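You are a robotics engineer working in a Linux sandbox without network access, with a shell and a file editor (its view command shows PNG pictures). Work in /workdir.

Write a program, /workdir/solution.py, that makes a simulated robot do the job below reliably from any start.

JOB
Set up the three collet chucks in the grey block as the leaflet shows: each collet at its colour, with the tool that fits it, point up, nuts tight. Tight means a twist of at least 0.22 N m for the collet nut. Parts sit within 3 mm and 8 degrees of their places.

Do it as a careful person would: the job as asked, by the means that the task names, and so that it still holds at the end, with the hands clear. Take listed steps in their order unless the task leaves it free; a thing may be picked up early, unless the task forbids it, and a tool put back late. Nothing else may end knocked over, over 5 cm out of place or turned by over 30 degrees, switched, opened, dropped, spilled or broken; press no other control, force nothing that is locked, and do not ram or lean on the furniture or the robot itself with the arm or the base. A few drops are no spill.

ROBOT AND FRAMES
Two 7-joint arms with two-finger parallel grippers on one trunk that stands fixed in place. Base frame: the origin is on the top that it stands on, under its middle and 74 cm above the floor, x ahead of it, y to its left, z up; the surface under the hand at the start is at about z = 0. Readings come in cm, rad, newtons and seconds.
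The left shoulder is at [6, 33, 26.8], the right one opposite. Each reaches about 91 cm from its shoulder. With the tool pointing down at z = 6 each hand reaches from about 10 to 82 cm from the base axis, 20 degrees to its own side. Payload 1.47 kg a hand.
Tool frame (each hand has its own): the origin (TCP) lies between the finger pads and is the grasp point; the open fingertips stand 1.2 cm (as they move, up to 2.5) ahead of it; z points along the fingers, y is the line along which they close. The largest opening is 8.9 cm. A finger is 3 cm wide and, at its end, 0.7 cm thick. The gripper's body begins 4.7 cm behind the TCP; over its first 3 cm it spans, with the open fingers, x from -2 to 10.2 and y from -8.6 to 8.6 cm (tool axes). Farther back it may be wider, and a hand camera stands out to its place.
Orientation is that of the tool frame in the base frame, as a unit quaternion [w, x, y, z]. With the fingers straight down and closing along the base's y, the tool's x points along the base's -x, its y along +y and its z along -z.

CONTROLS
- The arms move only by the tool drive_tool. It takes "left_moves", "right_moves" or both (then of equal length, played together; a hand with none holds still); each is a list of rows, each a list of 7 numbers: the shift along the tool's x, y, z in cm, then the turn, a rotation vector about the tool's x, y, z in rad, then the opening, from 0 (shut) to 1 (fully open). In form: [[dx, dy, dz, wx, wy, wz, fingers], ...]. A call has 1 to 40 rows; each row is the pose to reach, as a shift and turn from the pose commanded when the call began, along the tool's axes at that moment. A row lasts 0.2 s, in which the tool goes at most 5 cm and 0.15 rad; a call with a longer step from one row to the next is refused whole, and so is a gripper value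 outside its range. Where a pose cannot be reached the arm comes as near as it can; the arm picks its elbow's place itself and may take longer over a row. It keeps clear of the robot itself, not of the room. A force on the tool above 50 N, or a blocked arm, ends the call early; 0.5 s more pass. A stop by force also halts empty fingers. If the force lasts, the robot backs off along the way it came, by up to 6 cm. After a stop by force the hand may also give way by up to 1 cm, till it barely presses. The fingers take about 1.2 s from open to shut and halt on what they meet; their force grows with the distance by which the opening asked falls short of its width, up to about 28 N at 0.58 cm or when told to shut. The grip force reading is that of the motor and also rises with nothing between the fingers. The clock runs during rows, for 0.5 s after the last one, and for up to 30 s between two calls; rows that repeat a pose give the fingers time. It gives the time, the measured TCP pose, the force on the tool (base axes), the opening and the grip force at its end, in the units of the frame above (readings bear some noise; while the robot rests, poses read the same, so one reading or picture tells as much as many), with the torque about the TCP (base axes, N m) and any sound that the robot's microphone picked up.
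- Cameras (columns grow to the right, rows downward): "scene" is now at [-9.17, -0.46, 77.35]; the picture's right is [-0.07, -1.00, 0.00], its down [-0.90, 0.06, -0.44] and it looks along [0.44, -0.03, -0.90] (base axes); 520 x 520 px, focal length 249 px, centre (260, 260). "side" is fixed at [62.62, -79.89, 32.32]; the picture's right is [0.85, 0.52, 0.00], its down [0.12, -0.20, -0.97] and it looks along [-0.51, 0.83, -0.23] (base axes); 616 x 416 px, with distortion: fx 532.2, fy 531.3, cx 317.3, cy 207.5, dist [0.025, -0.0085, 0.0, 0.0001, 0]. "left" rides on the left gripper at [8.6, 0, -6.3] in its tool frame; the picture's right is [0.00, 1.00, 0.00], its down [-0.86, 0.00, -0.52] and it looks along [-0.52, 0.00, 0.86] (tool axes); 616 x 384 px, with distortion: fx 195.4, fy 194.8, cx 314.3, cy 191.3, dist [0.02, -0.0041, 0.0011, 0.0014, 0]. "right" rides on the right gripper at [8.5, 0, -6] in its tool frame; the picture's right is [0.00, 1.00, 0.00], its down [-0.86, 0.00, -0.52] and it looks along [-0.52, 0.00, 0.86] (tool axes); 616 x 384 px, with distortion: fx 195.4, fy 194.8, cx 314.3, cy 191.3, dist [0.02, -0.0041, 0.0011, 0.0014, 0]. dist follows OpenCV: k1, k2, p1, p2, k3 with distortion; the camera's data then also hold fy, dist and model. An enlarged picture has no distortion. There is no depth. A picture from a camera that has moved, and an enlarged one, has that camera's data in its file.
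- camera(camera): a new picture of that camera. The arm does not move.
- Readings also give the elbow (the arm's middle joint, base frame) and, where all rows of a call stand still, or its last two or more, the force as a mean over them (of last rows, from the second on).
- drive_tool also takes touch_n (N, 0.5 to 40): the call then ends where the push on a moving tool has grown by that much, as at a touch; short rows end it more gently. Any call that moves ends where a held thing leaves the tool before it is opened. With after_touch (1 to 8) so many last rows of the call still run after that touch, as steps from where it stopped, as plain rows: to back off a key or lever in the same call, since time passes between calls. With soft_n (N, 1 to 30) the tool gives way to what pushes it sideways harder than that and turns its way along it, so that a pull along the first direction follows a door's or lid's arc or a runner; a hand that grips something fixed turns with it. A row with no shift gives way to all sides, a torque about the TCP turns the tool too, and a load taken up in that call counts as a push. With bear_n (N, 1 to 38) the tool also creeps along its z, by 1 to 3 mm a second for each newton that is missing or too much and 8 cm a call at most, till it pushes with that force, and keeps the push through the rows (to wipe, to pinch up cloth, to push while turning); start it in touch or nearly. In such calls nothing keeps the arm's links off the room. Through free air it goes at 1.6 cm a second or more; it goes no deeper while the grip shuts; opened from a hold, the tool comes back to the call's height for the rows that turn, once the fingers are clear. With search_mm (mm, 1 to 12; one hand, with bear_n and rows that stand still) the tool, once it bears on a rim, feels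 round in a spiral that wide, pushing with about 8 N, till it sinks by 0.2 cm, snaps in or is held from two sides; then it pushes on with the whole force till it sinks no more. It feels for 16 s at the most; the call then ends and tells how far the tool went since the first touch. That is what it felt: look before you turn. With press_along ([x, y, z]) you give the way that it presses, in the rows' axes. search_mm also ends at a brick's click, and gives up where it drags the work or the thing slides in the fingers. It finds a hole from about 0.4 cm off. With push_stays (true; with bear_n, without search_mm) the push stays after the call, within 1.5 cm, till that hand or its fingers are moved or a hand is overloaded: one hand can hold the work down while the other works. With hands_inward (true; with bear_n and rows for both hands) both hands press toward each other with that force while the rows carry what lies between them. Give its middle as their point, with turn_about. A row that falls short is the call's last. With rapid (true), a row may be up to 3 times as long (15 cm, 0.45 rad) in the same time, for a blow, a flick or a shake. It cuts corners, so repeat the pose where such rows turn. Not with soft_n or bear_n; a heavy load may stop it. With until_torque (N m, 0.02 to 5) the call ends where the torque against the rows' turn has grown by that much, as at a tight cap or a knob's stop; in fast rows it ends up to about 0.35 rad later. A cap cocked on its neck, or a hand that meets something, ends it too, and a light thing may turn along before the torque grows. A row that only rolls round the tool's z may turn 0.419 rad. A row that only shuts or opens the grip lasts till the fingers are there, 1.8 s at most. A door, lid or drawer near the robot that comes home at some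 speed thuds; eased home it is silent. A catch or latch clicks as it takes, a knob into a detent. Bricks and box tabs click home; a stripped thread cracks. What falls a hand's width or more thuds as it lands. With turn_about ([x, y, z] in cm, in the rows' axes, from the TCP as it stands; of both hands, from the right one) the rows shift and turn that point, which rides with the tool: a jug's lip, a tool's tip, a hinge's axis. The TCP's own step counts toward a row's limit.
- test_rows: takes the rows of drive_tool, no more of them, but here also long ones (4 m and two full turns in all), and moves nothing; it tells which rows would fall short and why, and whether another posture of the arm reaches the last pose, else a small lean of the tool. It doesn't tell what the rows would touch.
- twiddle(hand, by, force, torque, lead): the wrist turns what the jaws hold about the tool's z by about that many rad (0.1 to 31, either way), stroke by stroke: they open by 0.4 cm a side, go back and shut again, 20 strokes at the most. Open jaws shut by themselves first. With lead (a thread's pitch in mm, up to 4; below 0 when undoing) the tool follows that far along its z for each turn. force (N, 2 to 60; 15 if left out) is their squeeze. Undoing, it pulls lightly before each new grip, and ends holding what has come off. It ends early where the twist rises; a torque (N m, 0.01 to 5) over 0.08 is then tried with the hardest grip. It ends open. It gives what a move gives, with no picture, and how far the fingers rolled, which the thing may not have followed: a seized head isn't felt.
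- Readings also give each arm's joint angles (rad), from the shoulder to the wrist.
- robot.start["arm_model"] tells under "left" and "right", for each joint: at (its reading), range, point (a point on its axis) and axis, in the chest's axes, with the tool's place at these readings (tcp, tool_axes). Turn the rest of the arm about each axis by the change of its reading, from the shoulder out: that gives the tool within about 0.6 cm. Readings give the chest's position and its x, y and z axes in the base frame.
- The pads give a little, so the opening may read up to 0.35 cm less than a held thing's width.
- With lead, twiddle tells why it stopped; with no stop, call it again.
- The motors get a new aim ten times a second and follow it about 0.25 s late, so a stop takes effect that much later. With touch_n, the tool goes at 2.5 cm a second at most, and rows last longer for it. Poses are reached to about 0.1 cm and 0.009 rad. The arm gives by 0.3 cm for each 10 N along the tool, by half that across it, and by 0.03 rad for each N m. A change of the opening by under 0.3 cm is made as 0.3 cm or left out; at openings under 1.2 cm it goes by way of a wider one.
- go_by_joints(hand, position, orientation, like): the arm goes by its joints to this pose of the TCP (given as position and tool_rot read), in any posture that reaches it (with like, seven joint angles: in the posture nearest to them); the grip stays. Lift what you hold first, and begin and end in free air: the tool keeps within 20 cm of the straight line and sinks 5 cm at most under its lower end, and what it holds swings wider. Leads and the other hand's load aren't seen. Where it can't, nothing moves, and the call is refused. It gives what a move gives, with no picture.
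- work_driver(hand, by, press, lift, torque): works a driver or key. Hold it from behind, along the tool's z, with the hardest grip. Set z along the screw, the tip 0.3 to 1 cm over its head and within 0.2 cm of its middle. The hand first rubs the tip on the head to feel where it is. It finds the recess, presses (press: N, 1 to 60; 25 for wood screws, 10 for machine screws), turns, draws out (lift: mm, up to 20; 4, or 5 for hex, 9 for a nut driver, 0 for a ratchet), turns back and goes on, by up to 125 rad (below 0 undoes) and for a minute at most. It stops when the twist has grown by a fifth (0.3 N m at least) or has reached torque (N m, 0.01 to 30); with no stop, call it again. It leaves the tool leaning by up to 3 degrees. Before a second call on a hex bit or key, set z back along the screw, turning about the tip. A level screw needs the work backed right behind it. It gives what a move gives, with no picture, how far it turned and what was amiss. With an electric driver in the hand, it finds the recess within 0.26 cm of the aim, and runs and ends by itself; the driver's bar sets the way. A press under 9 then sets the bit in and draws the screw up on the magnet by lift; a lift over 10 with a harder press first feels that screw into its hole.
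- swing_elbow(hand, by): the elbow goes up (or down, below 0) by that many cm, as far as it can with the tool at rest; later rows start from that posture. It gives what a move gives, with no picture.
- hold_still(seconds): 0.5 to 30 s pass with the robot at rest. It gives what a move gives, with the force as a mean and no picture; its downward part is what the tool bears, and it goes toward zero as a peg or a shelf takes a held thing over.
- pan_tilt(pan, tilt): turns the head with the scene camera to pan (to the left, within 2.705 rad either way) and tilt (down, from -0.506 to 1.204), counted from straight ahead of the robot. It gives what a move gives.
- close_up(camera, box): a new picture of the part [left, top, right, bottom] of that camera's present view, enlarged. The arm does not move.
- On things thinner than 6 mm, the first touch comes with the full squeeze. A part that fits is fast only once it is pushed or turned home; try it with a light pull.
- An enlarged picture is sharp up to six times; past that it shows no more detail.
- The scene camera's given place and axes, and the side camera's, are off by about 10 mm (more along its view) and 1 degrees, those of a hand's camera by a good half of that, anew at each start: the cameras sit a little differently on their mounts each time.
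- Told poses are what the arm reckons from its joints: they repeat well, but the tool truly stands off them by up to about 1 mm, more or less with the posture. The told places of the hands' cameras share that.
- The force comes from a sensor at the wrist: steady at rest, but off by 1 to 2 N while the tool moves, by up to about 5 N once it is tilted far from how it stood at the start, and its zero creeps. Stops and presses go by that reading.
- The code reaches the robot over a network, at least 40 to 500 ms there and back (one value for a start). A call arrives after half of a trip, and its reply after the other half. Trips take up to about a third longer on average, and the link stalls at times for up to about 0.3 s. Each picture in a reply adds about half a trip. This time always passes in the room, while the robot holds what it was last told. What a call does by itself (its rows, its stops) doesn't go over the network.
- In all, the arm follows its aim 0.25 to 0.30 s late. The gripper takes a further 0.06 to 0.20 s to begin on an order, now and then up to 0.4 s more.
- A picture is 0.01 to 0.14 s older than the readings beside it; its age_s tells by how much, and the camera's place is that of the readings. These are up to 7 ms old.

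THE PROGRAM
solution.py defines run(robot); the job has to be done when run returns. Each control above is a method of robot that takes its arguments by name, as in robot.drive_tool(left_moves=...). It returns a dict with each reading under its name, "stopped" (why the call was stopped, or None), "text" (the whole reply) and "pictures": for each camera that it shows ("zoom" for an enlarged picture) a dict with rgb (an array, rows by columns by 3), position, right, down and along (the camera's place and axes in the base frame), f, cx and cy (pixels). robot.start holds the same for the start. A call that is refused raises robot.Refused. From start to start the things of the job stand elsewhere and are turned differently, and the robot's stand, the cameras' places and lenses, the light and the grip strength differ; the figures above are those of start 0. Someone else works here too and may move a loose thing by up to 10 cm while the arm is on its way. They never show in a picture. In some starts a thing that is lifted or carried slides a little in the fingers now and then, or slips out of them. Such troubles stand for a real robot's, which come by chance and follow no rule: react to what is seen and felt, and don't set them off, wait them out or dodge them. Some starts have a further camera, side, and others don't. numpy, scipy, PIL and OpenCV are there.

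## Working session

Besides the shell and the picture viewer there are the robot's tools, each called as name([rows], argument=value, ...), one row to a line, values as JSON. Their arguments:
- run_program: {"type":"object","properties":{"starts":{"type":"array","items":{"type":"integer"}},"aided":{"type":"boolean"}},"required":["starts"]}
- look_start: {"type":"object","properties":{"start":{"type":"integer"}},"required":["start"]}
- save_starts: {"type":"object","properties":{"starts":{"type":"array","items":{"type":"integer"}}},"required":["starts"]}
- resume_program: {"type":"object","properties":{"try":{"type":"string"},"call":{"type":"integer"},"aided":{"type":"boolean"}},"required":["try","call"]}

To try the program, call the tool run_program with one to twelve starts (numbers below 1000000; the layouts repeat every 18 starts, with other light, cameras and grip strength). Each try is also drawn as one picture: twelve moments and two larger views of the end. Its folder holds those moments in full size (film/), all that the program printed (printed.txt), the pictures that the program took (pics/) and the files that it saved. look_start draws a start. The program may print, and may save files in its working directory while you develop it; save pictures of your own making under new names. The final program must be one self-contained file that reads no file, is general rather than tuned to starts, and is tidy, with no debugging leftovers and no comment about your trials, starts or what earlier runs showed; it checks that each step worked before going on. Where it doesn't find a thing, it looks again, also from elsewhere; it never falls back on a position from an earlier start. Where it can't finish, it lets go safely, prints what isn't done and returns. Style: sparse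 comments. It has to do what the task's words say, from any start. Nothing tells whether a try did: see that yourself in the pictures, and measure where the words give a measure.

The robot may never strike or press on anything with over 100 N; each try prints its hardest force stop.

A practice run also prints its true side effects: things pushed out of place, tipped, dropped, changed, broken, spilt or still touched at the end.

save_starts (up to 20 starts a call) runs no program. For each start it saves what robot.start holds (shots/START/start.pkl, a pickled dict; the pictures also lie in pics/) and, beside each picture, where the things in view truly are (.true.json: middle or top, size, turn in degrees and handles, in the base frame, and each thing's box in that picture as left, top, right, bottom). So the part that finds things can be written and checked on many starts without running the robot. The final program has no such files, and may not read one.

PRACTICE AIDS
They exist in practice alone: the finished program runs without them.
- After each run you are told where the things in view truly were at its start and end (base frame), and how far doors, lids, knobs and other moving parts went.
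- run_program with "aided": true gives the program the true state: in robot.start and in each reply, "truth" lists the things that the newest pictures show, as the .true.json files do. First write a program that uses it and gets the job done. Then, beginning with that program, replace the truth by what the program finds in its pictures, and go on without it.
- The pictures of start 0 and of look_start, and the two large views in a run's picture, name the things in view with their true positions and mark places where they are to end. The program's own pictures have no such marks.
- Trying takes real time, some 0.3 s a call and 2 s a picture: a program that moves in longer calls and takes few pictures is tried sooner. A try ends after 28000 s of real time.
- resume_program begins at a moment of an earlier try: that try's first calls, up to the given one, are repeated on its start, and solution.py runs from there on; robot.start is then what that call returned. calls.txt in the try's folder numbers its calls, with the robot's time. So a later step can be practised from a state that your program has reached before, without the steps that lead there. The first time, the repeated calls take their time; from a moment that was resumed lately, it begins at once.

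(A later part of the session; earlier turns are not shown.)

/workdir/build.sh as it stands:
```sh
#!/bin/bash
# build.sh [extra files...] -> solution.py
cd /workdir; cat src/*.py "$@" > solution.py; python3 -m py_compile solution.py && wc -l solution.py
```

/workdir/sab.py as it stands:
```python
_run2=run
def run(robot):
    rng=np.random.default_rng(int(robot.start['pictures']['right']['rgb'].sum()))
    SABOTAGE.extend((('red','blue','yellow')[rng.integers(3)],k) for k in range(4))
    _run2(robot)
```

resume_program(try="049_start304", call=60, aided=true)

```text
start 304: the program ran to its end; ended at 392 s after 102 calls; force stops 0; side effects: none; picture: runs/052_start304/film.png
truly, at the start (base frame, cm): collet chuck middle [43.6, 29.4, 4.8], turned 59.0 degrees; red collet middle [30.3, -33.4, 1.7], turned 109.0 degrees; gold drill middle [47.5, -28.1, 4.9], turned -69.0 degrees; collet chuck middle [48.3, 10.4, 4.8], turned -148.0 degrees; blue collet middle [15.1, -39.0, 1.7], turned 124.0 degrees; silver reamer middle [49.2, -32.6, 4.9], turned -69.0 degrees; collet chuck middle [26.2, 6.9, 2.3], turned -158.0 degrees; yellow collet middle [15.5, -25.9, 1.7], turned 138.0 degrees; black tap middle [45.8, -23.6, 4.9], turned -69.0 degrees; collet nut middle [17.4, -17.5, 1.0], turned -142.0 degrees; collet nut middle [30.8, -28.2, 1.0], turned -73.0 degrees; collet nut middle [35.6, -47.2, 1.0], turned -2.0 degrees; collet chuck leaflet middle [64.0, -13.5, 13.3], turned -90.0 degrees; drill block middle [47.5, -28.1, 1.5], turned -69.0 degrees; chuck carrier block middle [30.5, 19.3, 2.7], turned -90.0 degrees
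truly, at the end (base frame, cm): collet chuck middle [27.0, -2.5, 5.5], turned 90.0 degrees; red collet middle [30.3, -33.4, 1.7], turned 109.0 degrees; gold drill middle [47.5, -28.1, 4.9], turned -69.0 degrees; collet chuck middle [27.0, -17.5, 5.5], turned -92.0 degrees; blue collet middle [15.1, -39.0, 1.7], turned 124.0 degrees; silver reamer middle [49.2, -32.6, 4.9], turned -69.0 degrees; collet chuck middle [27.0, -10.0, 5.5], turned 88.0 degrees; yellow collet middle [15.5, -25.9, 1.7], turned 138.0 degrees; black tap middle [45.8, -23.6, 4.9], turned -69.0 degrees; collet nut middle [17.4, -17.5, 1.0], turned -142.0 degrees; collet nut middle [30.8, -28.2, 1.0], turned -73.0 degrees; collet nut middle [35.6, -47.2, 1.0], turned -2.0 degrees
blue: the chuck has to be taken anew for the blue place
yellow: a part has been moved
Stopped: dev stop.
Not done: red collet at red, gold drill at red, nut at red, blue collet at blue, silver reamer at blue, nut at blue, yellow collet at yellow, black tap at yellow, nut at yellow, tightening at red, tightening at blue, tightening at yellow.
```

```bash
cd /workdir; sed -n '/fill yellow 0/,$p' runs/052_start304/say.txt | cut -c1-200 | head -70
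```

```text
[58 p10 238s] ===== fill yellow 0
[64 p10 246s] go approach right [57.7  3.3  4.2] yaw 105 pitch -17 cost 4.0
[66 p11 249s] observe eye [53. -9. 19.] missing []
[66 p11 249s] !! yellow: a part has been moved
[66 p11 249s] go approach right FAILED
[68 p11 256s] go approach left FAILED
[68 p11 256s] go approach left FAILED
[70 p11 258s] go approach right FAILED
[74 p11 264s] go approach right [58.2  0.6  4.8] yaw 105 pitch -11 cost 6.7
[76 p12 266s] observe eye [ 54. -11.  22.] missing []
[78 p13 269s]  refine chuck sup 0.76 [58.33  9.48  0.84] true-est [-0.05  0.3  -0.05] tilt 74/73.0 yaw 2.5
[79 p13 273s]  feel False tcp [58.24  0.49  5.07] foot None F [-1.9, -0.5, 0.9] w 3.76
[83 p13 283s] go insert right [ 28.5 -16.9  12. ] yaw 23 pitch 60 cost 0.0
[84 p14 284s]  fit chuck sup 0.32 foot [ 27.47 -17.23  11.97] d [-0.23  0.05 -0.41] deg [-0.9 -3.7  0.2]
[84 p14 285s]  fit chuck sup 0.78 foot [ 25.61 -17.78  11.02] d [0.31 0.28 1.51] deg [-3.4  5.1  0.4]
[84 p14 285s]  GRIP prior true-est [-0.26  0.18  1.26] tilt 5/0.4 yaw 5.1 | post true-est [-0.09  0.18  0.01] tilt 5/5.1 yaw 6.7
[84 p14 285s]  fit grey block sup 0.78 foot [ 26.86 -10.07  -0.  ] d [-0.21 -0.04  0.  ] deg [ 0.   0.  -0.3]
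[85 p14 294s]  feel False tcp [ 28.61 -16.84  12.46] foot [ 26.8  -17.63   1.56] F [-0.6, -0.5, -4.3] w 2.64
[87 p14 298s]  feel False tcp [ 28.63 -16.63  12.56] foot [ 26.84 -17.59   1.67] F [-1.3, -0.6, -5.1] w 2.64
[89 p14 302s]  feel False tcp [ 28.62 -16.83  12.4 ] foot [ 26.82 -17.61   1.5 ] F [-0.7, -0.7, -3.7] w 2.64
[91 p14 307s]  feel False tcp [ 28.52 -16.6   12.57] foot [ 26.84 -17.55   1.67] F [-0.9, -0.2, -4.8] w 2.64
[93 p14 312s]  feel False tcp [ 28.75 -16.86  12.31] foot [ 26.78 -17.54   1.43] F [-1.1, -0.8, -4.9] w 2.64
[96 p15 316s]  SIGHT False chuck sup 0.91 dz 0.03 true-est [0.09 0.01 0.05] tilt 1/0.0 yaw 0.0
[96 p15 316s] !! Stopped: dev stop.
[100 p15 321s] !! Not done: red collet at red, gold drill at red, nut at red, blue collet at blue, silver reamer at blue, nut at blue, yellow collet at yellow, black tap at yellow, nut at yellow, tigh
[100 p15 321s] end
```

```bash
cd /workdir; mkdir -p old/src_ctx12b; cp src/*.py old/src_ctx12b/; ./build.sh dev.py sab.py
```

```text
2338 solution.py
```

run_program(starts=[455,456,457,458,459,460,461,462,463,465,466,467], aided=true)

```text
start 455: the program ran to its end; ended at 1364 s after 502 calls; force stops 0; side effects: chuck was dropped, not set down; collet yellow was dropped, not set down; chuck nut was dropped, not set down; picture: runs/053_start455/film.png
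truly, at the start (base frame, cm): collet chuck middle [45.9, 39.1, 4.8], turned 90.0 degrees; red collet middle [12.5, -11.8, 1.7], turned 147.0 degrees; gold drill middle [43.5, -8.2, 4.9], turned -67.0 degrees; collet chuck middle [22.5, 28.6, 5.4], turned -119.0 degrees; blue collet middle [5.3, -15.5, 1.7], turned -155.0 degrees; silver reamer middle [45.4, -12.6, 4.9], turned -67.0 degrees; collet chuck middle [45.6, 17.8, 4.8], turned -77.0 degrees; yellow collet middle [27.9, -18.2, 1.7], turned 37.0 degrees; black tap middle [41.6, -3.8, 4.9], turned -67.0 degrees; collet nut middle [33.1, -11.7, 1.0], turned -6.0 degrees; collet nut middle [33.7, -23.4, 1.0], turned -108.0 degrees; collet nut middle [19.2, -30.1, 1.0], turned -32.0 degrees; collet chuck leaflet middle [59.7, 9.9, 13.3], turned -90.0 degrees; drill block middle [43.5, -8.2, 1.5], turned -67.0 degrees; chuck carrier block middle [22.5, 28.6, 2.7], turned -119.0 degrees
truly, at the end (base frame, cm): collet chuck middle [27.0, -2.5, 5.4], turned -92.0 degrees; red collet middle [27.0, 12.5, 9.5], turned 148.0 degrees; gold drill middle [27.0, 12.6, 11.0], turned 8.0 degrees; collet chuck middle [27.0, 12.5, 5.4], turned -90.0 degrees; blue collet middle [27.0, 5.0, 9.5], turned -152.0 degrees; silver reamer middle [27.0, 5.0, 11.0], turned -32.0 degrees; collet chuck middle [27.0, 5.0, 5.4], turned -92.0 degrees; yellow collet middle [27.0, -2.5, 9.5], turned 178.0 degrees; black tap middle [27.0, -2.5, 11.0], turned -46.0 degrees; collet nut middle [27.0, 12.5, 10.6], turned 14.0 degrees; collet nut middle [27.0, 5.0, 10.6], turned -77.0 degrees; collet nut middle [27.0, -2.5, 10.6], turned 23.0 degrees
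yellow: the chuck slipped out of the fingers
yellow: the chuck is not in its place
yellow: the chuck is not where it was
yellow: a part has been moved
yellow: the chuck stands too high
yellow: the yellow collet slipped out of the fingers
red: the gold drill slipped out of the fingers
red: a part has been moved
red: a part has been moved
yellow: the nut slipped out of the fingers
yellow: a part has been moved
yellow: the nut has to be taken anew for the yellow place
All three chucks are set up.

start 456: the program ran to its end; ended at 1487 s after 488 calls; force stops 0; side effects: chuck was dropped, not set down; collet yellow was dropped, not set down; chuck reamer was dropped, not set down; chuck nut was dropped, not set down; picture: runs/053_start456/film.png
truly, at the start (base frame, cm): collet chuck middle [14.9, 21.7, 2.1], turned -119.0 degrees; red collet middle [17.6, -40.6, 1.7], turned 27.0 degrees; gold drill middle [36.7, -33.1, 4.9], turned -72.0 degrees; collet chuck middle [28.4, 6.3, 4.8], turned 23.0 degrees; blue collet middle [17.5, -50.2, 1.7], turned -7.0 degrees; silver reamer middle [38.2, -37.7, 4.9], turned -72.0 degrees; collet chuck middle [32.0, -7.5, 4.8], turned -98.0 degrees; yellow collet middle [4.2, -19.7, 1.7], turned 110.0 degrees; black tap middle [35.2, -28.5, 4.9], turned -72.0 degrees; collet nut middle [28.0, -32.7, 1.0], turned 98.0 degrees; collet nut middle [22.9, -40.7, 1.0], turned -6.0 degrees; collet nut middle [26.7, -52.7, 1.0], turned 160.0 degrees; drill block middle [36.7, -33.1, 1.5], turned -72.0 degrees; collet chuck leaflet middle [55.5, -12.3, 13.3], turned -97.0 degrees; chuck carrier block middle [15.4, 7.4, 2.7], turned -81.0 degrees
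truly, at the end (base frame, cm): collet chuck middle [22.0, -12.5, 5.4], turned 88.0 degrees; red collet middle [22.0, -12.5, 9.6], turned 87.0 degrees; gold drill middle [22.0, -12.5, 11.1], turned -38.0 degrees; collet chuck middle [22.0, -20.0, 5.4], turned -92.0 degrees; blue collet middle [22.0, -20.0, 9.5], turned 52.0 degrees; silver reamer middle [22.0, -20.0, 11.0], turned 105.0 degrees; collet chuck middle [22.0, -27.5, 5.4], turned 88.0 degrees; yellow collet middle [22.1, -27.4, 9.5], turned 117.0 degrees; black tap middle [22.1, -27.5, 11.0], turned -1.0 degrees; collet nut middle [22.0, -12.5, 10.7], turned -131.0 degrees; collet nut middle [22.0, -20.0, 10.6], turned 40.0 degrees; collet nut middle [22.0, -27.5, 10.6], turned 50.0 degrees
blue: the chuck slipped out of the fingers
yellow: the chuck stands too high
yellow: the yellow collet slipped out of the fingers
blue: the silver reamer slipped out of the fingers
blue: the silver reamer could not be gripped where it was
blue: the silver reamer could not be gripped where it was
blue: the silver reamer could not be gripped where it was
blue: the silver reamer could not be gripped where it was
blue: a part has been moved
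blue: a part has been moved
blue: a part has been moved
blue: the silver reamer could not be gripped where it was
blue: the silver reamer could not be gripped where it was
blue: the silver reamer could not be gripped where it was
yellow: the nut slipped out of the fingers
All three chucks are set up.

start 457: the program ran to its end; ended at 2053 s after 996 calls; force stops 0; side effects: none; picture: runs/053_start457/film.png
truly, at the start (base frame, cm): collet chuck middle [37.6, 27.7, 4.8], turned 177.0 degrees; red collet middle [7.1, -24.9, 1.7], turned -93.0 degrees; gold drill middle [39.5, -39.2, 4.9], turned -101.0 degrees; collet chuck middle [32.1, 6.2, 4.8], turned -87.0 degrees; blue collet middle [18.5, -41.8, 1.7], turned 134.0 degrees; silver reamer middle [38.5, -43.9, 4.9], turned -101.0 degrees; collet chuck middle [18.7, 8.4, 2.2], turned -98.0 degrees; yellow collet middle [18.3, -33.4, 1.7], turned -15.0 degrees; black tap middle [40.4, -34.5, 4.9], turned -101.0 degrees; collet nut middle [33.1, -24.3, 1.0], turned 175.0 degrees; collet nut middle [26.4, -31.6, 1.0], turned 99.0 degrees; collet nut middle [33.0, -54.7, 1.0], turned 42.0 degrees; collet chuck leaflet middle [58.0, -7.7, 13.3], turned -92.0 degrees; chuck carrier block middle [25.5, 19.0, 2.7], turned -90.0 degrees; drill block middle [39.5, -39.2, 1.5], turned -101.0 degrees
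truly, at the end (base frame, cm): collet chuck middle [22.0, -10.0, 5.5], turned 90.0 degrees; red collet middle [7.1, -24.9, 1.7], turned -93.0 degrees; gold drill middle [39.5, -39.2, 4.9], turned -101.0 degrees; collet chuck middle [22.1, -17.5, 6.3], turned -178.0 degrees; blue collet middle [18.5, -41.8, 1.7], turned 134.0 degrees; silver reamer middle [38.5, -43.9, 4.9], turned -101.0 degrees; collet chuck middle [22.0, -2.4, 6.3], turned -60.0 degrees; yellow collet middle [18.3, -33.4, 1.7], turned -15.0 degrees; black tap middle [40.4, -34.5, 4.9], turned -101.0 degrees; collet nut middle [33.1, -24.3, 1.0], turned 175.0 degrees; collet nut middle [26.4, -31.6, 1.0], turned 99.0 degrees; collet nut middle [33.0, -54.7, 1.0], turned 42.0 degrees
red: the chuck stands too high
red: the fingers did not close on the chuck
red: the chuck does not go in at red
red: the chuck does not go in at red
red: the chuck does not go in at red
red: the chuck does not go in at red
red: the chuck slipped out of the fingers
yellow: the chuck slipped out of the fingers
yellow: the chuck is not where it was
yellow: the chuck could not be gripped where it was
yellow: a part has been moved
yellow: the chuck is not where it was
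yellow: the chuck could not be gripped where it was
yellow: the chuck is not where it was
red: the fingers met something at the chuck
red: the chuck does not go in at red
red: a part has been moved
red: the chuck does not go in at red
red: the chuck does not go in at red
red: a part has been moved
red: the chuck does not go in at red
yellow: the chuck slipped out of the fingers
yellow: the chuck could not be gripped where it was
yellow: the chuck could not be gripped where it was
yellow: the chuck is not in its place
yellow: the chuck is not where it was
yellow: the chuck was not found
yellow: the chuck is not in its place
red: the chuck is not where it was
red: the chuck could not be gripped where it was
red: the chuck could not be gripped where it was
red: the chuck is not where it was
red: the chuck is not where it was
red: the chuck is not where it was
red: the chuck was not found
yellow: the chuck is not where it was
yellow: the chuck is not where it was
yellow: the chuck was not found
yellow: the chuck is not in its place
yellow: the chuck could not be gripped where it was
yellow: the chuck is not where it was
yellow: the chuck is not where it was
Stopped: the chuck could not be set in at red.
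Not done: chuck at red, red collet at red, gold drill at red, nut at red, blue collet at blue, silver reamer at blue, nut at blue, chuck at yellow, yellow collet at yellow, black tap at yellow, nut at yellow, tightening at red, tightening at blue, tightening at yellow.

start 458: the program ran to its end; ended at 1239 s after 429 calls; force stops 0; side effects: none; picture: runs/053_start458/film.png
truly, at the start (base frame, cm): collet chuck middle [37.3, 25.8, 4.8], turned 168.0 degrees; red collet middle [35.2, -32.2, 1.7], turned -137.0 degrees; gold drill middle [44.5, -28.1, 4.9], turned -102.0 degrees; collet chuck middle [35.4, 17.1, 4.8], turned -130.0 degrees; blue collet middle [18.1, -45.6, 1.7], turned -76.0 degrees; silver reamer middle [43.5, -32.8, 4.9], turned -102.0 degrees; collet chuck middle [24.9, 5.1, 5.4], turned -95.0 degrees; yellow collet middle [17.4, -28.6, 1.7], turned 61.0 degrees; black tap middle [45.5, -23.4, 4.9], turned -102.0 degrees; collet nut middle [34.5, -21.3, 1.0], turned 95.0 degrees; collet nut middle [28.5, -39.0, 1.0], turned 122.0 degrees; collet nut middle [37.5, -53.5, 1.0], turned -64.0 degrees; collet chuck leaflet middle [60.2, -19.0, 13.3], turned -91.0 degrees; drill block middle [44.5, -28.1, 1.5], turned -102.0 degrees; chuck carrier block middle [25.5, 11.9, 2.7], turned -95.0 degrees
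truly, at the end (base frame, cm): collet chuck middle [27.0, -22.5, 5.4], turned -92.0 degrees; red collet middle [27.0, -7.5, 9.5], turned -50.0 degrees; gold drill middle [27.0, -7.6, 11.0], turned -135.0 degrees; collet chuck middle [27.0, -15.0, 5.4], turned -92.0 degrees; blue collet middle [27.0, -15.0, 9.5], turned -15.0 degrees; silver reamer middle [27.0, -15.0, 11.0], turned -78.0 degrees; collet chuck middle [27.0, -7.5, 5.4], turned -92.0 degrees; yellow collet middle [27.0, -22.5, 9.5], turned -171.0 degrees; black tap middle [27.0, -22.5, 11.0], turned -109.0 degrees; collet nut middle [27.0, -7.5, 10.6], turned 109.0 degrees; collet nut middle [27.0, -15.0, 10.6], turned 153.0 degrees; collet nut middle [27.0, -22.5, 10.6], turned -47.0 degrees
yellow: the chuck slipped out of the fingers
blue: the blue collet is not where it was
yellow: the yellow collet slipped out of the fingers
red: the gold drill slipped out of the fingers
yellow: the nut slipped out of the fingers
yellow: a part has been moved
yellow: the nut has to be taken anew for the yellow place
All three chucks are set up.

start 459: the program ran to its end; ended at 1163 s after 497 calls; force stops 1, the hardest at 54 N; side effects: chuck was dropped, not set down; collet red was dropped, not set down; chuck reamer was dropped, not set down; picture: runs/053_start459/film.png
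truly, at the start (base frame, cm): collet chuck middle [13.2, 24.1, 4.8], turned 143.0 degrees; red collet middle [16.9, -23.1, 1.7], turned -3.0 degrees; gold drill middle [48.5, -31.4, 4.9], turned -95.0 degrees; collet chuck middle [47.1, 5.6, 4.8], turned 12.0 degrees; blue collet middle [27.7, -43.0, 1.7], turned -162.0 degrees; silver reamer middle [48.1, -36.2, 4.9], turned -95.0 degrees; collet chuck middle [38.5, 2.5, 4.8], turned 135.0 degrees; yellow collet middle [19.8, -29.1, 1.7], turned 45.0 degrees; black tap middle [48.9, -26.7, 4.9], turned -95.0 degrees; collet nut middle [36.4, -27.0, 1.0], turned 30.0 degrees; collet nut middle [41.6, -39.1, 1.0], turned -99.0 degrees; collet nut middle [23.0, -52.6, 1.0], turned -126.0 degrees; chuck carrier block middle [30.5, 14.0, 2.7], turned -90.0 degrees; drill block middle [48.5, -31.4, 1.5], turned -95.0 degrees; collet chuck leaflet middle [64.6, -10.1, 13.3], turned -91.0 degrees
truly, at the end (base frame, cm): collet chuck middle [27.0, -22.5, 5.4], turned 90.0 degrees; red collet middle [27.1, -7.5, 9.6], turned -64.0 degrees; gold drill middle [53.9, -16.2, 0.4], turned 174.0 degrees; collet chuck middle [27.0, -15.0, 5.4], turned 89.0 degrees; blue collet middle [27.0, -14.9, 9.5], turned -57.0 degrees; silver reamer middle [38.9, -23.8, 4.4], turned -47.0 degrees; collet chuck middle [27.0, -7.5, 5.5], turned 90.0 degrees; yellow collet middle [27.0, -22.5, 9.5], turned 60.0 degrees; black tap middle [27.0, -22.5, 11.0], turned -42.0 degrees; collet nut middle [36.2, -27.1, 1.0], turned 29.0 degrees; collet nut middle [41.6, -39.1, 1.0], turned -99.0 degrees; collet nut middle [23.0, -52.6, 1.0], turned -126.0 degrees
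yellow: the chuck slipped out of the fingers
yellow: the chuck stands too high
red: the red collet slipped out of the fingers
blue: the silver reamer slipped out of the fingers
blue: the silver reamer could not be gripped where it was
blue: the silver reamer could not be gripped where it was
blue: the silver reamer could not be gripped where it was
blue: the silver reamer could not be gripped where it was
blue: the silver reamer could not be gripped where it was
blue: the right hand was stopped on its way
blue: the silver reamer could not be gripped where it was
blue: a part has been moved
blue: the silver reamer could not be gripped where it was
blue: the silver reamer could not be gripped where it was
blue: the silver reamer could not be gripped where it was
blue: the right arm was stopped on its way
blue: the silver reamer could not be gripped where it was
blue: the silver reamer could not be gripped where it was
blue: the silver reamer could not be gripped where it was
blue: the silver reamer could not be gripped where it was
blue: a part has been moved
blue: the silver reamer could not be gripped where it was
blue: the silver reamer could not be gripped where it was
blue: a part has been moved
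Stopped: the silver reamer could not be set in at blue.
Not done: nut at red, silver reamer at blue, nut at blue, nut at yellow, tightening at red, tightening at blue, tightening at yellow.

start 460: the program crashed; ended at 1051 s after 445 calls; force stops 0; side effects: none; picture: runs/053_start460/film.png
truly, at the start (base frame, cm): collet chuck middle [23.5, 40.6, 5.4], turned -82.0 degrees; red collet middle [4.9, -12.2, 1.7], turned -134.0 degrees; gold drill middle [44.2, -21.3, 4.9], turned -74.0 degrees; collet chuck middle [39.7, 25.1, 4.8], turned -105.0 degrees; blue collet middle [7.8, -20.1, 1.7], turned -74.0 degrees; silver reamer middle [45.6, -25.9, 4.9], turned -74.0 degrees; collet chuck middle [22.7, 18.6, 2.3], turned 93.0 degrees; yellow collet middle [14.3, -5.6, 1.7], turned -118.0 degrees; black tap middle [42.9, -16.7, 4.9], turned -74.0 degrees; collet nut middle [40.3, -6.8, 1.0], turned 97.0 degrees; collet nut middle [27.9, -23.3, 1.0], turned -139.0 degrees; collet nut middle [35.6, -37.1, 1.0], turned -161.0 degrees; collet chuck leaflet middle [55.7, 12.8, 13.3], turned -93.0 degrees; chuck carrier block middle [24.4, 33.9, 2.7], turned -82.0 degrees; drill block middle [44.2, -21.3, 1.5], turned -74.0 degrees
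truly, at the end (base frame, cm): collet chuck middle [27.0, 5.0, 5.5], turned -91.0 degrees; red collet middle [26.9, 12.5, 9.6], turned -120.0 degrees; gold drill middle [27.0, 12.5, 11.1], turned 179.0 degrees; collet chuck middle [27.0, 12.5, 5.5], turned -90.0 degrees; blue collet middle [27.1, 5.0, 9.6], turned -61.0 degrees; silver reamer middle [37.8, -11.6, 4.4], turned -68.0 degrees; collet chuck middle [27.0, -2.5, 5.4], turned -91.0 degrees; yellow collet middle [27.0, -2.5, 9.5], turned -119.0 degrees; black tap middle [27.0, -2.6, 11.0], turned -44.0 degrees; collet nut middle [40.3, -6.8, 1.0], turned 97.0 degrees; collet nut middle [27.9, -23.3, 1.0], turned -139.0 degrees; collet nut middle [35.6, -37.1, 1.0], turned -161.0 degrees; collet chuck leaflet middle [57.1, 12.9, 13.3], turned -91.0 degrees; chuck carrier block middle [24.4, 33.9, 2.7], turned -82.0 degrees; drill block middle [44.2, -21.3, 1.5], turned -74.0 degrees
gripped where it was
blue: the silver reamer could not be gripped where it was
blue: a part has been moved
blue: a part has been moved
blue: a part has been moved
blue: something is in the way to the silver reamer
blue: something is in the way to the silver reamer
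Traceback (most recent call last):
  File "solution.py", line 2338, in run
    _run2(robot)
    ~~~~~^^^^^^^
  File "solution.py", line 2324, in run
    _run(Counted(robot)); say('end')
    ~~~~^^^^^^^^^^^^^^^^
  File "solution.py", line 2193, in run
    job.do()
    ~~~~~~^^
  File "solution.py", line 1692, in do
    self.fill(socket)
    ~~~~~~~~~^^^^^^^^
  File "solution.py", line 2296, in g
    say('=====',name,socket.name,socket.filled); dump(checkpoint=Dev.calls,state=state(job)); return f(job,socket,*a,**k)
                                                                                                     ~^^^^^^^^^^^^^^^^^^^
  File "solution.py", line 2121, in fill
    self.pick(socket)
    ~~~~~~~~~^^^^^^^^
  File "solution.py", line 1893, in pick
    world.observe(hand.camera.take(around(thing.middle, 10)))
    ~~~~~~~~~~~~~^^^^^^^^^^^^^^^^^^^^^^^^^^^^^^^^^^^^^^^^^^^^
  File "solution.py", line 2239, in g
    r=f(*a,**k); report(r,*a,**k); return r
  File "solution.py", line 1383, in observe
    self.follow_leaflet(view)
    ~~~~~~~~~~~~~~~~~~~^^^^^^
  File "solution.py", line 1376, in follow_leaflet
    if max(self.refine(leaflet, view, reach) for reach in (6, 2)) < 0.6:
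       ~~~^^^^^^^^^^^^^^^^^^^^^^^^^^^^^^^^^^^^^^^^^^^^^^^^^^^^^^^
  File "solution.py", line 1376, in <genexpr>
    if max(self.refine(leaflet, view, reach) for reach in (6, 2)) < 0.6:
           ~~~~~~~~~~~^^^^^^^^^^^^^^^^^^^^^^
  File "solution.py", line 2239, in g
    r=f(*a,**k); report(r,*a,**k); return r
  File "solution.py", line 1348, in refine
    p, support = fit(view, shown, moved, spread, reach, masks)
                 ~~~^^^^^^^^^^^^^^^^^^^^^^^^^^^^^^^^^^^^^^^^^^
  File "solution.py", line 1050, in fit
    edges = Edges(view, shape, back @ place(p), near, *masks)
  File "solution.py", line 956, in __init__
    self.points, self.normals, inner, outer = self.sample(view, shape, seen, behind)
    ^^^^^^^^^^^^^^^^^^^^^^^^^^^^^^^^^^^^^^^
ValueError: not enough values to unpack (expected 4, got 0)

start 461: the program ran to its end; ended at 1288 s after 480 calls; force stops 0; side effects: collet blue was dropped, not set down; chuck was dropped, not set down; chuck reamer was dropped, not set down; chuck nut was dropped, not set down; picture: runs/053_start461/film.png
truly, at the start (base frame, cm): collet chuck middle [18.0, 24.3, 2.2], turned -102.0 degrees; red collet middle [21.5, -41.3, 1.7], turned -81.0 degrees; gold drill middle [38.4, -29.7, 4.9], turned -97.0 degrees; collet chuck middle [36.0, 14.2, 4.8], turned 6.0 degrees; blue collet middle [26.7, -47.4, 1.7], turned 83.0 degrees; silver reamer middle [37.8, -34.5, 4.9], turned -97.0 degrees; collet chuck middle [37.4, 0.7, 2.2], turned -45.0 degrees; yellow collet middle [15.3, -22.8, 1.7], turned 50.0 degrees; black tap middle [39.0, -25.0, 4.9], turned -97.0 degrees; collet nut middle [19.4, -29.0, 1.0], turned -63.0 degrees; collet nut middle [31.4, -46.1, 1.0], turned -177.0 degrees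; collet nut middle [32.6, -52.6, 1.0], turned -142.0 degrees; collet chuck leaflet middle [56.0, -21.3, 13.3], turned -83.0 degrees; drill block middle [38.4, -29.7, 1.5], turned -97.0 degrees; chuck carrier block middle [27.9, 15.5, 2.7], turned -85.0 degrees
truly, at the end (base frame, cm): collet chuck middle [27.0, -22.5, 5.4], turned -92.0 degrees; red collet middle [27.0, -7.5, 9.5], turned -32.0 degrees; gold drill middle [27.0, -7.5, 11.0], turned -55.0 degrees; collet chuck middle [27.0, -15.0, 5.4], turned -92.0 degrees; blue collet middle [27.0, -15.0, 9.5], turned 87.0 degrees; silver reamer middle [27.0, -15.0, 11.0], turned -156.0 degrees; collet chuck middle [27.0, -7.5, 5.4], turned 88.0 degrees; yellow collet middle [27.0, -22.5, 9.5], turned 50.0 degrees; black tap middle [27.0, -22.5, 11.0], turned -89.0 degrees; collet nut middle [27.0, -22.5, 10.6], turned -45.0 degrees; collet nut middle [27.0, -7.5, 10.6], turned -127.0 degrees; collet nut middle [27.0, -15.0, 10.6], turned -97.0 degrees
blue: the chuck slipped out of the fingers
blue: the blue collet slipped out of the fingers
blue: the silver reamer slipped out of the fingers
blue: the silver reamer could not be gripped where it was
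red: the nut slipped out of the fingers
yellow: a part has been moved
yellow: the nut slipped out of the fingers
yellow: a part has been moved
yellow: the nut has to be taken anew for the yellow place
All three chucks are set up.

start 462: the program ran to its end; ended at 1564 s after 600 calls; force stops 0; side effects: chuck nut was dropped, not set down; chuck was dropped, not set down; collet blue was dropped, not set down; picture: runs/053_start462/film.png
truly, at the start (base frame, cm): collet chuck middle [41.9, 26.2, 4.8], turned 27.0 degrees; red collet middle [26.8, -34.5, 1.7], turned -102.0 degrees; gold drill middle [47.1, -30.6, 4.9], turned -79.0 degrees; collet chuck middle [39.6, 14.6, 4.8], turned 26.0 degrees; blue collet middle [15.4, -40.7, 1.7], turned 96.0 degrees; silver reamer middle [48.0, -35.3, 4.9], turned -79.0 degrees; collet chuck middle [20.2, 2.9, 5.4], turned -113.0 degrees; yellow collet middle [13.5, -24.5, 1.7], turned -63.0 degrees; black tap middle [46.2, -25.8, 4.9], turned -79.0 degrees; collet nut middle [38.6, -18.1, 1.0], turned 132.0 degrees; collet nut middle [38.3, -33.8, 1.0], turned -164.0 degrees; collet nut middle [43.4, -48.5, 1.0], turned -2.0 degrees; chuck carrier block middle [22.9, 9.1, 2.7], turned -113.0 degrees; collet chuck leaflet middle [63.8, -17.8, 13.3], turned -93.0 degrees; drill block middle [47.1, -30.6, 1.5], turned -79.0 degrees
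truly, at the end (base frame, cm): collet chuck middle [27.0, -22.5, 5.4], turned -92.0 degrees; red collet middle [27.1, -7.5, 9.5], turned -73.0 degrees; gold drill middle [27.1, -7.5, 11.0], turned -84.0 degrees; collet chuck middle [27.0, -15.0, 5.4], turned 89.0 degrees; blue collet middle [27.1, -15.0, 9.5], turned 27.0 degrees; silver reamer middle [27.1, -15.0, 11.0], turned -50.0 degrees; collet chuck middle [27.0, -7.5, 5.4], turned -92.0 degrees; yellow collet middle [27.0, -22.5, 9.5], turned -62.0 degrees; black tap middle [27.0, -22.5, 11.0], turned -75.0 degrees; collet nut middle [27.0, -7.5, 10.6], turned 134.0 degrees; collet nut middle [27.0, -22.5, 10.6], turned 77.0 degrees; collet nut middle [27.0, -15.0, 10.6], turned 29.0 degrees
yellow: the chuck slipped out of the fingers
blue: the blue collet slipped out of the fingers
red: the gold drill slipped out of the fingers
red: the gold drill was not found
red: the gold drill is not in its place
red: the fingers did not close on the gold drill
red: a part has been moved
red: the gold drill slipped out of the fingers
blue: the nut slipped out of the fingers
yellow: the nut has to be taken anew for the yellow place
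All three chucks are set up.

start 463: the program ran to its end; ended at 1633 s after 501 calls; force stops 0; side effects: collet red was dropped, not set down; chuck was dropped, not set down; chuck tap was dropped, not set down; picture: runs/053_start463/film.png
truly, at the start (base frame, cm): collet chuck middle [43.1, 21.8, 4.8], turned -163.0 degrees; red collet middle [16.6, -25.7, 1.7], turned -105.0 degrees; gold drill middle [42.1, -28.1, 4.9], turned -100.0 degrees; collet chuck middle [35.8, 22.7, 4.8], turned 84.0 degrees; blue collet middle [31.9, -26.1, 1.7], turned -31.0 degrees; silver reamer middle [41.3, -32.8, 4.9], turned -100.0 degrees; collet chuck middle [41.0, 4.5, 4.8], turned -133.0 degrees; yellow collet middle [16.8, -12.7, 1.7], turned 119.0 degrees; black tap middle [42.9, -23.4, 4.9], turned -100.0 degrees; collet nut middle [37.3, -15.4, 1.0], turned 122.0 degrees; collet nut middle [26.2, -30.3, 1.0], turned -60.0 degrees; collet nut middle [19.5, -46.6, 1.0], turned -19.0 degrees; chuck carrier block middle [30.5, 24.0, 2.7], turned -90.0 degrees; collet chuck leaflet middle [62.9, -15.2, 13.3], turned -93.0 degrees; drill block middle [42.1, -28.1, 1.5], turned -100.0 degrees
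truly, at the end (base frame, cm): collet chuck middle [27.0, -12.5, 5.4], turned 88.0 degrees; red collet middle [27.0, 2.5, 9.5], turned 129.0 degrees; gold drill middle [27.0, 2.6, 11.0], turned -49.0 degrees; collet chuck middle [27.0, -5.0, 5.4], turned 88.0 degrees; blue collet middle [27.0, -5.0, 9.5], turned -18.0 degrees; silver reamer middle [27.0, -5.0, 11.0], turned -56.0 degrees; collet chuck middle [27.0, 2.5, 5.4], turned -92.0 degrees; yellow collet middle [27.0, -12.5, 9.5], turned 104.0 degrees; black tap middle [27.1, -12.5, 11.0], turned 121.0 degrees; collet nut middle [27.0, 2.6, 10.6], turned 139.0 degrees; collet nut middle [27.0, -12.5, 10.6], turned 33.0 degrees; collet nut middle [27.0, -5.0, 10.6], turned 45.0 degrees
yellow: the chuck slipped out of the fingers
yellow: the chuck stands too high
red: the red collet slipped out of the fingers
red: the red collet has to be taken anew for the red place
red: the red collet is not where it was
red: the red collet slipped out of the fingers
yellow: the black tap slipped out of the fingers
yellow: the black tap does not go in at yellow
blue: the nut slipped out of the fingers
yellow: a part has been moved
yellow: the nut has to be taken anew for the yellow place
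All three chucks are set up.

start 465: the program ran to its end; ended at 1086 s after 523 calls; force stops 0; side effects: none; picture: runs/053_start465/film.png
truly, at the start (base frame, cm): collet chuck middle [51.3, 21.5, 4.8], turned 57.0 degrees; red collet middle [17.3, -16.3, 1.7], turned -145.0 degrees; gold drill middle [45.4, -27.4, 4.9], turned -76.0 degrees; collet chuck middle [40.9, 8.0, 4.8], turned -153.0 degrees; blue collet middle [32.6, -40.3, 1.7], turned -168.0 degrees; silver reamer middle [46.5, -32.1, 4.9], turned -76.0 degrees; collet chuck middle [33.2, 6.0, 4.8], turned -135.0 degrees; yellow collet middle [16.1, -23.6, 1.7], turned 78.0 degrees; black tap middle [44.2, -22.8, 4.9], turned -76.0 degrees; collet nut middle [39.1, -12.9, 1.0], turned -103.0 degrees; collet nut middle [34.3, -29.0, 1.0], turned -70.0 degrees; collet nut middle [18.0, -35.2, 1.0], turned 30.0 degrees; chuck carrier block middle [30.5, 24.0, 2.7], turned -90.0 degrees; collet chuck leaflet middle [62.6, -13.9, 13.3], turned -85.0 degrees; drill block middle [45.4, -27.4, 1.5], turned -76.0 degrees
truly, at the end (base frame, cm): collet chuck middle [27.0, -5.0, 5.5], turned 89.0 degrees; red collet middle [27.1, 2.5, 9.6], turned -113.0 degrees; gold drill middle [45.4, -27.4, 4.9], turned -76.0 degrees; collet chuck middle [27.0, -12.5, 5.5], turned -89.0 degrees; blue collet middle [27.1, -5.0, 9.6], turned -124.0 degrees; silver reamer middle [46.5, -32.1, 4.9], turned -76.0 degrees; collet chuck middle [27.0, 2.5, 5.5], turned 90.0 degrees; yellow collet middle [14.1, -32.7, 1.0], turned 104.0 degrees; black tap middle [44.2, -22.8, 4.9], turned -76.0 degrees; collet nut middle [39.1, -12.9, 1.0], turned -103.0 degrees; collet nut middle [34.3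, -29.0, 1.0], turned -70.0 degrees; collet nut middle [18.0, -35.2, 1.0], turned 30.0 degrees
blue: the chuck slipped out of the fingers
blue: the chuck slipped out of the fingers
blue: the chuck stands too high
yellow: the yellow collet slipped out of the fingers
yellow: the yellow collet could not be gripped where it was
yellow: the yellow collet could not be gripped where it was
yellow: the yellow collet could not be gripped where it was
yellow: the yellow collet could not be gripped where it was
yellow: the yellow collet could not be gripped where it was
yellow: the yellow collet could not be gripped where it was
yellow: the yellow collet could not be gripped where it was
yellow: the yellow collet could not be gripped where it was
yellow: the yellow collet could not be gripped where it was
yellow: the yellow collet could not be gripped where it was
yellow: the yellow collet could not be gripped where it was
yellow: the yellow collet could not be gripped where it was
yellow: the yellow collet was not found
yellow: the yellow collet could not be gripped where it was
yellow: the yellow collet could not be gripped where it was
yellow: the yellow collet could not be gripped where it was
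yellow: the yellow collet could not be gripped where it was
yellow: the yellow collet could not be gripped where it was
yellow: the yellow collet was not found
yellow: the yellow collet is not in its place
Stopped: the yellow collet could not be set in at yellow.
Not done: gold drill at red, nut at red, silver reamer at blue, nut at blue, yellow collet at yellow, black tap at yellow, nut at yellow, tightening at red, tightening at blue, tightening at yellow.

start 466: the program ran to its end; ended at 1260 s after 461 calls; force stops 0; side effects: chuck reamer was dropped, not set down; chuck nut was dropped, not set down; collet yellow was dropped, not set down; picture: runs/053_start466/film.png
truly, at the start (base frame, cm): collet chuck middle [43.6, 29.4, 4.8], turned 59.0 degrees; red collet middle [30.3, -33.4, 1.7], turned 109.0 degrees; gold drill middle [47.5, -28.1, 4.9], turned -69.0 degrees; collet chuck middle [48.3, 10.4, 4.8], turned -148.0 degrees; blue collet middle [15.1, -39.0, 1.7], turned 124.0 degrees; silver reamer middle [49.2, -32.6, 4.9], turned -69.0 degrees; collet chuck middle [26.2, 6.9, 2.3], turned -158.0 degrees; yellow collet middle [15.5, -25.9, 1.7], turned 138.0 degrees; black tap middle [45.8, -23.6, 4.9], turned -69.0 degrees; collet nut middle [17.4, -17.5, 1.0], turned -142.0 degrees; collet nut middle [30.8, -28.2, 1.0], turned -73.0 degrees; collet nut middle [35.6, -47.2, 1.0], turned -2.0 degrees; chuck carrier block middle [30.5, 19.3, 2.7], turned -90.0 degrees; collet chuck leaflet middle [64.0, -13.5, 13.3], turned -90.0 degrees; drill block middle [47.5, -28.1, 1.5], turned -69.0 degrees
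truly, at the end (base frame, cm): collet chuck middle [27.0, -17.5, 5.4], turned 88.0 degrees; red collet middle [27.0, -2.5, 9.5], turned 148.0 degrees; gold drill middle [27.0, -2.5, 11.0], turned -32.0 degrees; collet chuck middle [27.0, -2.5, 5.4], turned -92.0 degrees; blue collet middle [27.0, -10.0, 9.5], turned -166.0 degrees; silver reamer middle [26.9, -10.0, 11.0], turned -29.0 degrees; collet chuck middle [27.0, -10.0, 5.4], turned -92.0 degrees; yellow collet middle [27.0, -17.5, 9.5], turned 107.0 degrees; black tap middle [27.0, -17.5, 11.0], turned -47.0 degrees; collet nut middle [27.0, -2.5, 10.6], turned -139.0 degrees; collet nut middle [27.0, -10.0, 10.6], turned -73.0 degrees; collet nut middle [27.0, -17.5, 10.6], turned -166.0 degrees
blue: the chuck slipped out of the fingers
blue: the chuck has to be taken anew for the blue place
blue: the chuck stands too high
blue: the blue collet is not where it was
yellow: the yellow collet slipped out of the fingers
blue: the silver reamer slipped out of the fingers
blue: the silver reamer could not be gripped where it was
blue: a part has been moved
yellow: the nut slipped out of the fingers
All three chucks are set up.

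start 467: the program ran to its end; ended at 942 s after 403 calls; force stops 0; side effects: none; picture: runs/053_start467/film.png
truly, at the start (base frame, cm): collet chuck middle [22.4, 23.9, 4.8], turned -51.0 degrees; red collet middle [29.6, -41.2, 1.7], turned -3.0 degrees; gold drill middle [44.0, -37.5, 4.9], turned -94.0 degrees; collet chuck middle [43.8, 20.3, 4.8], turned 2.0 degrees; blue collet middle [26.7, -49.0, 1.7], turned -92.0 degrees; silver reamer middle [43.7, -42.3, 4.9], turned -94.0 degrees; collet chuck middle [45.0, 6.7, 4.8], turned -51.0 degrees; yellow collet middle [34.6, -18.9, 1.7], turned -37.0 degrees; black tap middle [44.4, -32.7, 4.9], turned -94.0 degrees; collet nut middle [38.7, -26.3, 1.0], turned -12.0 degrees; collet nut middle [35.8, -34.9, 1.0], turned 30.0 degrees; collet nut middle [24.5, -56.0, 1.0], turned -79.0 degrees; collet chuck leaflet middle [64.6, -11.1, 13.3], turned -88.0 degrees; chuck carrier block middle [30.5, 14.0, 2.7], turned -90.0 degrees; drill block middle [44.0, -37.5, 1.5], turned -94.0 degrees
truly, at the end (base frame, cm): collet chuck middle [27.0, -15.0, 5.5], turned 90.0 degrees; red collet middle [27.0, -7.4, 9.5], turned 39.0 degrees; gold drill middle [27.0, -7.4, 11.0], turned -45.0 degrees; collet chuck middle [27.0, -22.5, 5.5], turned -90.0 degrees; blue collet middle [27.1, -15.0, 9.6], turned 29.0 degrees; silver reamer middle [41.8, -33.3, 0.5], turned 176.0 degrees; collet chuck middle [27.0, -7.5, 5.4], turned -90.0 degrees; yellow collet middle [27.1, -22.4, 9.5], turned -25.0 degrees; black tap middle [27.1, -22.4, 11.0], turned -60.0 degrees; collet nut middle [38.7, -26.3, 1.0], turned -12.0 degrees; collet nut middle [35.8, -34.9, 1.0], turned 30.0 degrees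; collet nut middle [24.5, -56.0, 1.0], turned -79.0 degrees
yellow: the chuck slipped out of the fingers
blue: the blue collet slipped out of the fingers
blue: the silver reamer slipped out of the fingers
blue: the silver reamer could not be gripped where it was
blue: the silver reamer could not be gripped where it was
blue: the silver reamer could not be gripped where it was
blue: the silver reamer could not be gripped where it was
blue: a part has been moved
blue: the silver reamer could not be gripped where it was
yellow: a part has been moved
blue: something is in the way to the silver reamer
blue: a part has been moved
blue: a part has been moved
blue: the silver reamer could not be gripped where it was
blue: the silver reamer could not be gripped where it was
blue: the silver reamer could not be gripped where it was
blue: the silver reamer could not be gripped where it was
blue: the silver reamer could not be gripped where it was
blue: the silver reamer could not be gripped where it was
blue: the silver reamer could not be gripped where it was
blue: the silver reamer could not be gripped where it was
blue: the silver reamer could not be gripped where it was
blue: the silver reamer could not be gripped where it was
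blue: a part has been moved
Stopped: the silver reamer could not be set in at blue.
Not done: nut at red, silver reamer at blue, nut at blue, nut at yellow, tightening at red, tightening at blue, tightening at yellow.
```

```bash
cd /workdir; for s in 459 467; do echo "=== $s"; sed -n '/SABOTAGE drop silver/,$p' runs/053_start$s/say.txt | grep -v "refine grey\|FAILED\|refine leaflet\|TEST" | cut -c1-170 | head -48; done
```

```text
=== 459
[254 p53 756s] SABOTAGE drop silver reamer [ 38.86 -23.85  17.32]
[255 p53 758s] ['heard: thud']
[256 p53 760s] !! blue: the silver reamer slipped out of the fingers
[261 p53 767s] go look right [ 39.9 -24.2  37.2] yaw 60 pitch 0 cost 1.6
[263 p54 776s] observe eye [ 35. -32.  44.] missing []
[273 p54 801s] go look right [ 24.1 -17.9  19.6] yaw 90 pitch 0 cost 0.8
[274 p55 811s] observe eye [ 24. -27.  26.] missing []
[274 p55 811s] !! blue: the silver reamer could not be gripped where it was
[276 p55 824s] DRAG False silver reamer [('silver reamer', [38.9, -23.8, 4.4], 0)]
[276 p55 824s] !! blue: the silver reamer could not be gripped where it was
[280 p55 829s] go look right [ 32.  -17.   27.1] yaw 90 pitch 15 cost 1.7
[281 p56 833s] observe eye [ 32. -24.  36.] missing []
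[284 p56 842s] go look right [ 25.8 -16.9  12.6] yaw 60 pitch 15 cost 2.3
[285 p57 849s] observe eye [ 22. -23.  22.] missing []
[285 p57 849s] !! blue: the silver reamer could not be gripped where it was
[299 p57 872s] go drag right [ 17.1 -12.    9.2] yaw 1 pitch 25 cost 5.0
[304 p57 883s] go look right [ 21.5 -18.6  21.8] yaw -60 pitch 0 cost 2.8
[306 p58 895s] observe eye [ 17. -11.  29.] missing []
[306 p58 895s] DRAG False silver reamer [('silver reamer', [38.9, -23.8, 4.4], 0)]
[306 p58 895s] !! blue: the silver reamer could not be gripped where it was
[312 p58 907s] go look right [ 25.  -17.2  17.2] yaw 180 pitch 0 cost 2.7
[313 p59 918s] observe eye [ 34. -17.  24.] missing []
[313 p59 918s] !! blue: the silver reamer could not be gripped where it was
[324 p59 934s] go drag right [ 40.7 -12.7   9.1] yaw 90 pitch 45 cost 6.0
[325 p59 936s] STOPPED drive_tool stopped in row 1 (right hand): the force on the tool passed its limit at 54 N (the readings are from after the stop); the commanded pose
[325 p59 936s] !! blue: the right hand was stopped on its way
[325 p59 936s] ===== fill yellow 2
[328 p59 948s] go approach right [ 48.7 -27.    8.5] yaw 60 pitch 0 cost 0.0
[330 p60 951s] observe eye [ 44. -35.  26.] missing []
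[332 p61 955s]  refine drill block sup 1.00 [ 48.28 -31.83   0.  ] 
[337 p61 969s] go insert right [ 26.9 -22.5  17.6] yaw 94 pitch 0 cost 0.0
[338 p62 971s]  fit black tap sup 0.70 foot [ 26.81 -22.28  14.71] d [-0.16  0.11  0.09] deg [-0.7 -1.2  0. ]
[338 p62 971s]  fit black tap sup 0.76 foot [ 26.8  -23.12  14.74] d [ 0.68  0.18 -0.39] deg [-1.2  4.4  0. ]
[338 p62 971s]  GRIP prior true-est [-0.15  0.02  0.  ] tilt 0/0.2 | post true-est [-0.13  0.02 -0.03] tilt 0/0.3
[338 p62 971s]  fit stack sup 0.68 foot [ 26.99 -22.42  -0.  ] d [0.05 0.04 0.  ] deg [ 0.   0.  -0.2]
[339 p62 977s]  feel False tcp [ 27.02 -22.44  19.13] foot [ 27.02 -22.39  11.11] F [0.2, -0.2, -0.5] w 1.2
[340 p62 1023s] SEARCH [7.97, 68.06, 31.94] [27.01, -22.85, 14.64] ['the right tool went since the first touch: [-0.02, -0.4, 0.01]', 'stops so far: 1, the hardest at 54 
[343 p63 1029s]  SIGHT True black tap sup 0.92 dz -0.05 true-est [ 0.02 -0.1   0.05] tilt 1/0.0
[343 p63 1029s] ===== fill blue 2
[349 p63 1045s] go drag right [ 40.7 -12.7   9.1] yaw 90 pitch 45 cost 6.0
[351 p63 1050s]  feel False tcp [30.33 -6.73  8.87] foot None F [0.4, -0.1, 1.5] w 0.0
[355 p63 1066s] go look right [ 36.  -13.5  19.6] yaw 180 pitch 0 cost 0.8
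[357 p64 1071s] observe eye [ 45. -14.  26.] missing []
[357 p64 1071s] DRAG True silver reamer [('silver reamer', [38.9, -23.8, 4.4], 0)]
[357 p64 1071s] !! blue: the silver reamer could not be gripped where it was
[359 p64 1076s] go approach right [ 38.8 -23.7   8. ] yaw 90 pitch 0 cost 0.0
[361 p65 1087s] observe eye [ 39. -33.  26.] missing []
[361 p65 1087s] !! blue: a part has been moved
=== 467
[234 p54 677s] SABOTAGE drop silver reamer [ 37.86 -29.15  17.7 ]
[235 p54 678s] ['heard: thud']
[236 p54 680s] !! blue: the silver reamer slipped out of the fingers
[241 p54 687s] go look right [ 36.  -21.5  27.1] yaw 90 pitch 15 cost 0.2
[243 p55 693s] observe eye [ 36. -28.  36.] missing []
[245 p55 699s] go look right [ 43.6 -29.5  14.1] yaw 60 pitch 0 cost 0.8
[246 p56 704s] observe eye [ 39. -37.  21.] missing []
[246 p56 704s] !! blue: the silver reamer could not be gripped where it was
[248 p56 712s] DRAG False silver reamer [('silver reamer', [41.8, -33.3, 0.5], 90)]
[248 p56 712s] !! blue: the silver reamer could not be gripped where it was
[252 p56 718s] go look right [ 40.  -30.9  28.3] yaw 90 pitch 0 cost 0.8
[253 p57 722s] observe eye [ 40. -39.  35.] missing ['silver reamer']
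[255 p57 726s] go look right [ 44.  -45.5  27.1] yaw 90 pitch 15 cost 0.2
[256 p58 729s] observe eye [ 44. -52.  36.] missing []
[258 p58 735s] go look right [ 41.4 -30.6  12.6] yaw 90 pitch 15 cost 1.7
[259 p59 739s] observe eye [ 41. -37.  22.] missing []
[259 p59 739s] !! blue: the silver reamer could not be gripped where it was
[262 p59 749s] DRAG False silver reamer [('silver reamer', [41.8, -33.3, 0.5], 90)]
[262 p59 749s] !! blue: the silver reamer could not be gripped where it was
[267 p59 761s] go look right [ 40.6 -32.4  37.1] yaw 150 pitch 0 cost 1.6
[268 p60 765s] observe eye [ 48. -37.  44.] missing []
[275 p60 801s] go approach right [ 19.6 -22.3   3.1] yaw -55 pitch -30 cost 4.3
[277 p61 806s] observe eye [ 13. -13.  16.] missing []
[277 p61 806s] !! blue: a part has been moved
[279 p61 811s] go look right [ 50.7 -29.5  12.6] yaw -150 pitch 15 cost 0.8
[281 p62 815s] observe eye [ 56. -26.  21.] missing []
[281 p62 815s] !! blue: the silver reamer could not be gripped where it was
[281 p62 815s] ===== fill yellow 2
[284 p62 830s] go approach right [ 43.5 -42.1   8.5] yaw 75 pitch 0 cost 0.0
[286 p63 833s] observe eye [ 41. -50.  27.] missing []
[286 p63 833s] !! yellow: a part has been moved
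[288 p63 838s] go approach right [ 44.2 -32.5   8.5] yaw 75 pitch 0 cost 0.0
[290 p64 843s] observe eye [ 42. -41.  27.] missing []
[292 p65 849s]  refine drill block sup 1.00 [ 43.98 -37.6    0.  ] 
[297 p65 863s] go insert right [ 27.  -22.4  17.6] yaw 109 pitch -0 cost 0.0
[298 p66 865s]  fit black tap sup 0.85 foot [ 26.89 -22.13  14.46] d [-0.26 -0.    0.28] deg [-0.   0.5  0. ]
[298 p66 865s]  GRIP prior true-est [-0.08 -0.04  0.03] tilt 0/0.2 | post true-est [-0.04 -0.04  0.01] tilt 0/0.3
[298 p66 865s]  fit stack sup 0.77 foot [ 27.05 -22.5   -0.  ] d [ 0.05 -0.06  0.  ] deg [ 0.   0.  -0.2]
[299 p66 873s]  feel False tcp [ 27.07 -22.48  14.66] foot [ 27.09 -22.48   6.63] F [-0.7, -0.1, 0.7] w 1.17
[302 p67 878s]  SIGHT True black tap sup 0.85 dz -0.05 true-est [-0.04 -0.01  0.05] tilt 1/0.0
[302 p67 878s] ===== fill blue 2
[304 p67 882s] go approach right [ 55.3 -23.1   2.9] yaw 92 pitch 15 cost 3.0
[306 p68 890s] observe eye [ 56. -30.  23.] missing []
[307 p68 894s]  feel False tcp [ 55.31 -23.15   6.72] foot None F [-0.4, 0.1, 0.2] w 2.47
[307 p68 894s] !! blue: something is in the way to the silver reamer
[310 p68 900s] go approach right [ 55.4 -24.7   2.9] yaw 92 pitch 15 cost 3.8
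[312 p69 907s] observe eye [ 56. -31.  23.] missing []
[312 p69 907s] !! blue: a part has been moved
```

```bash
cd /workdir; python3 lg.py 053_459:54,55,56,57,59,65 053_467:55,56,57,59,60,68 cols=3
```

```text
(no output)
```

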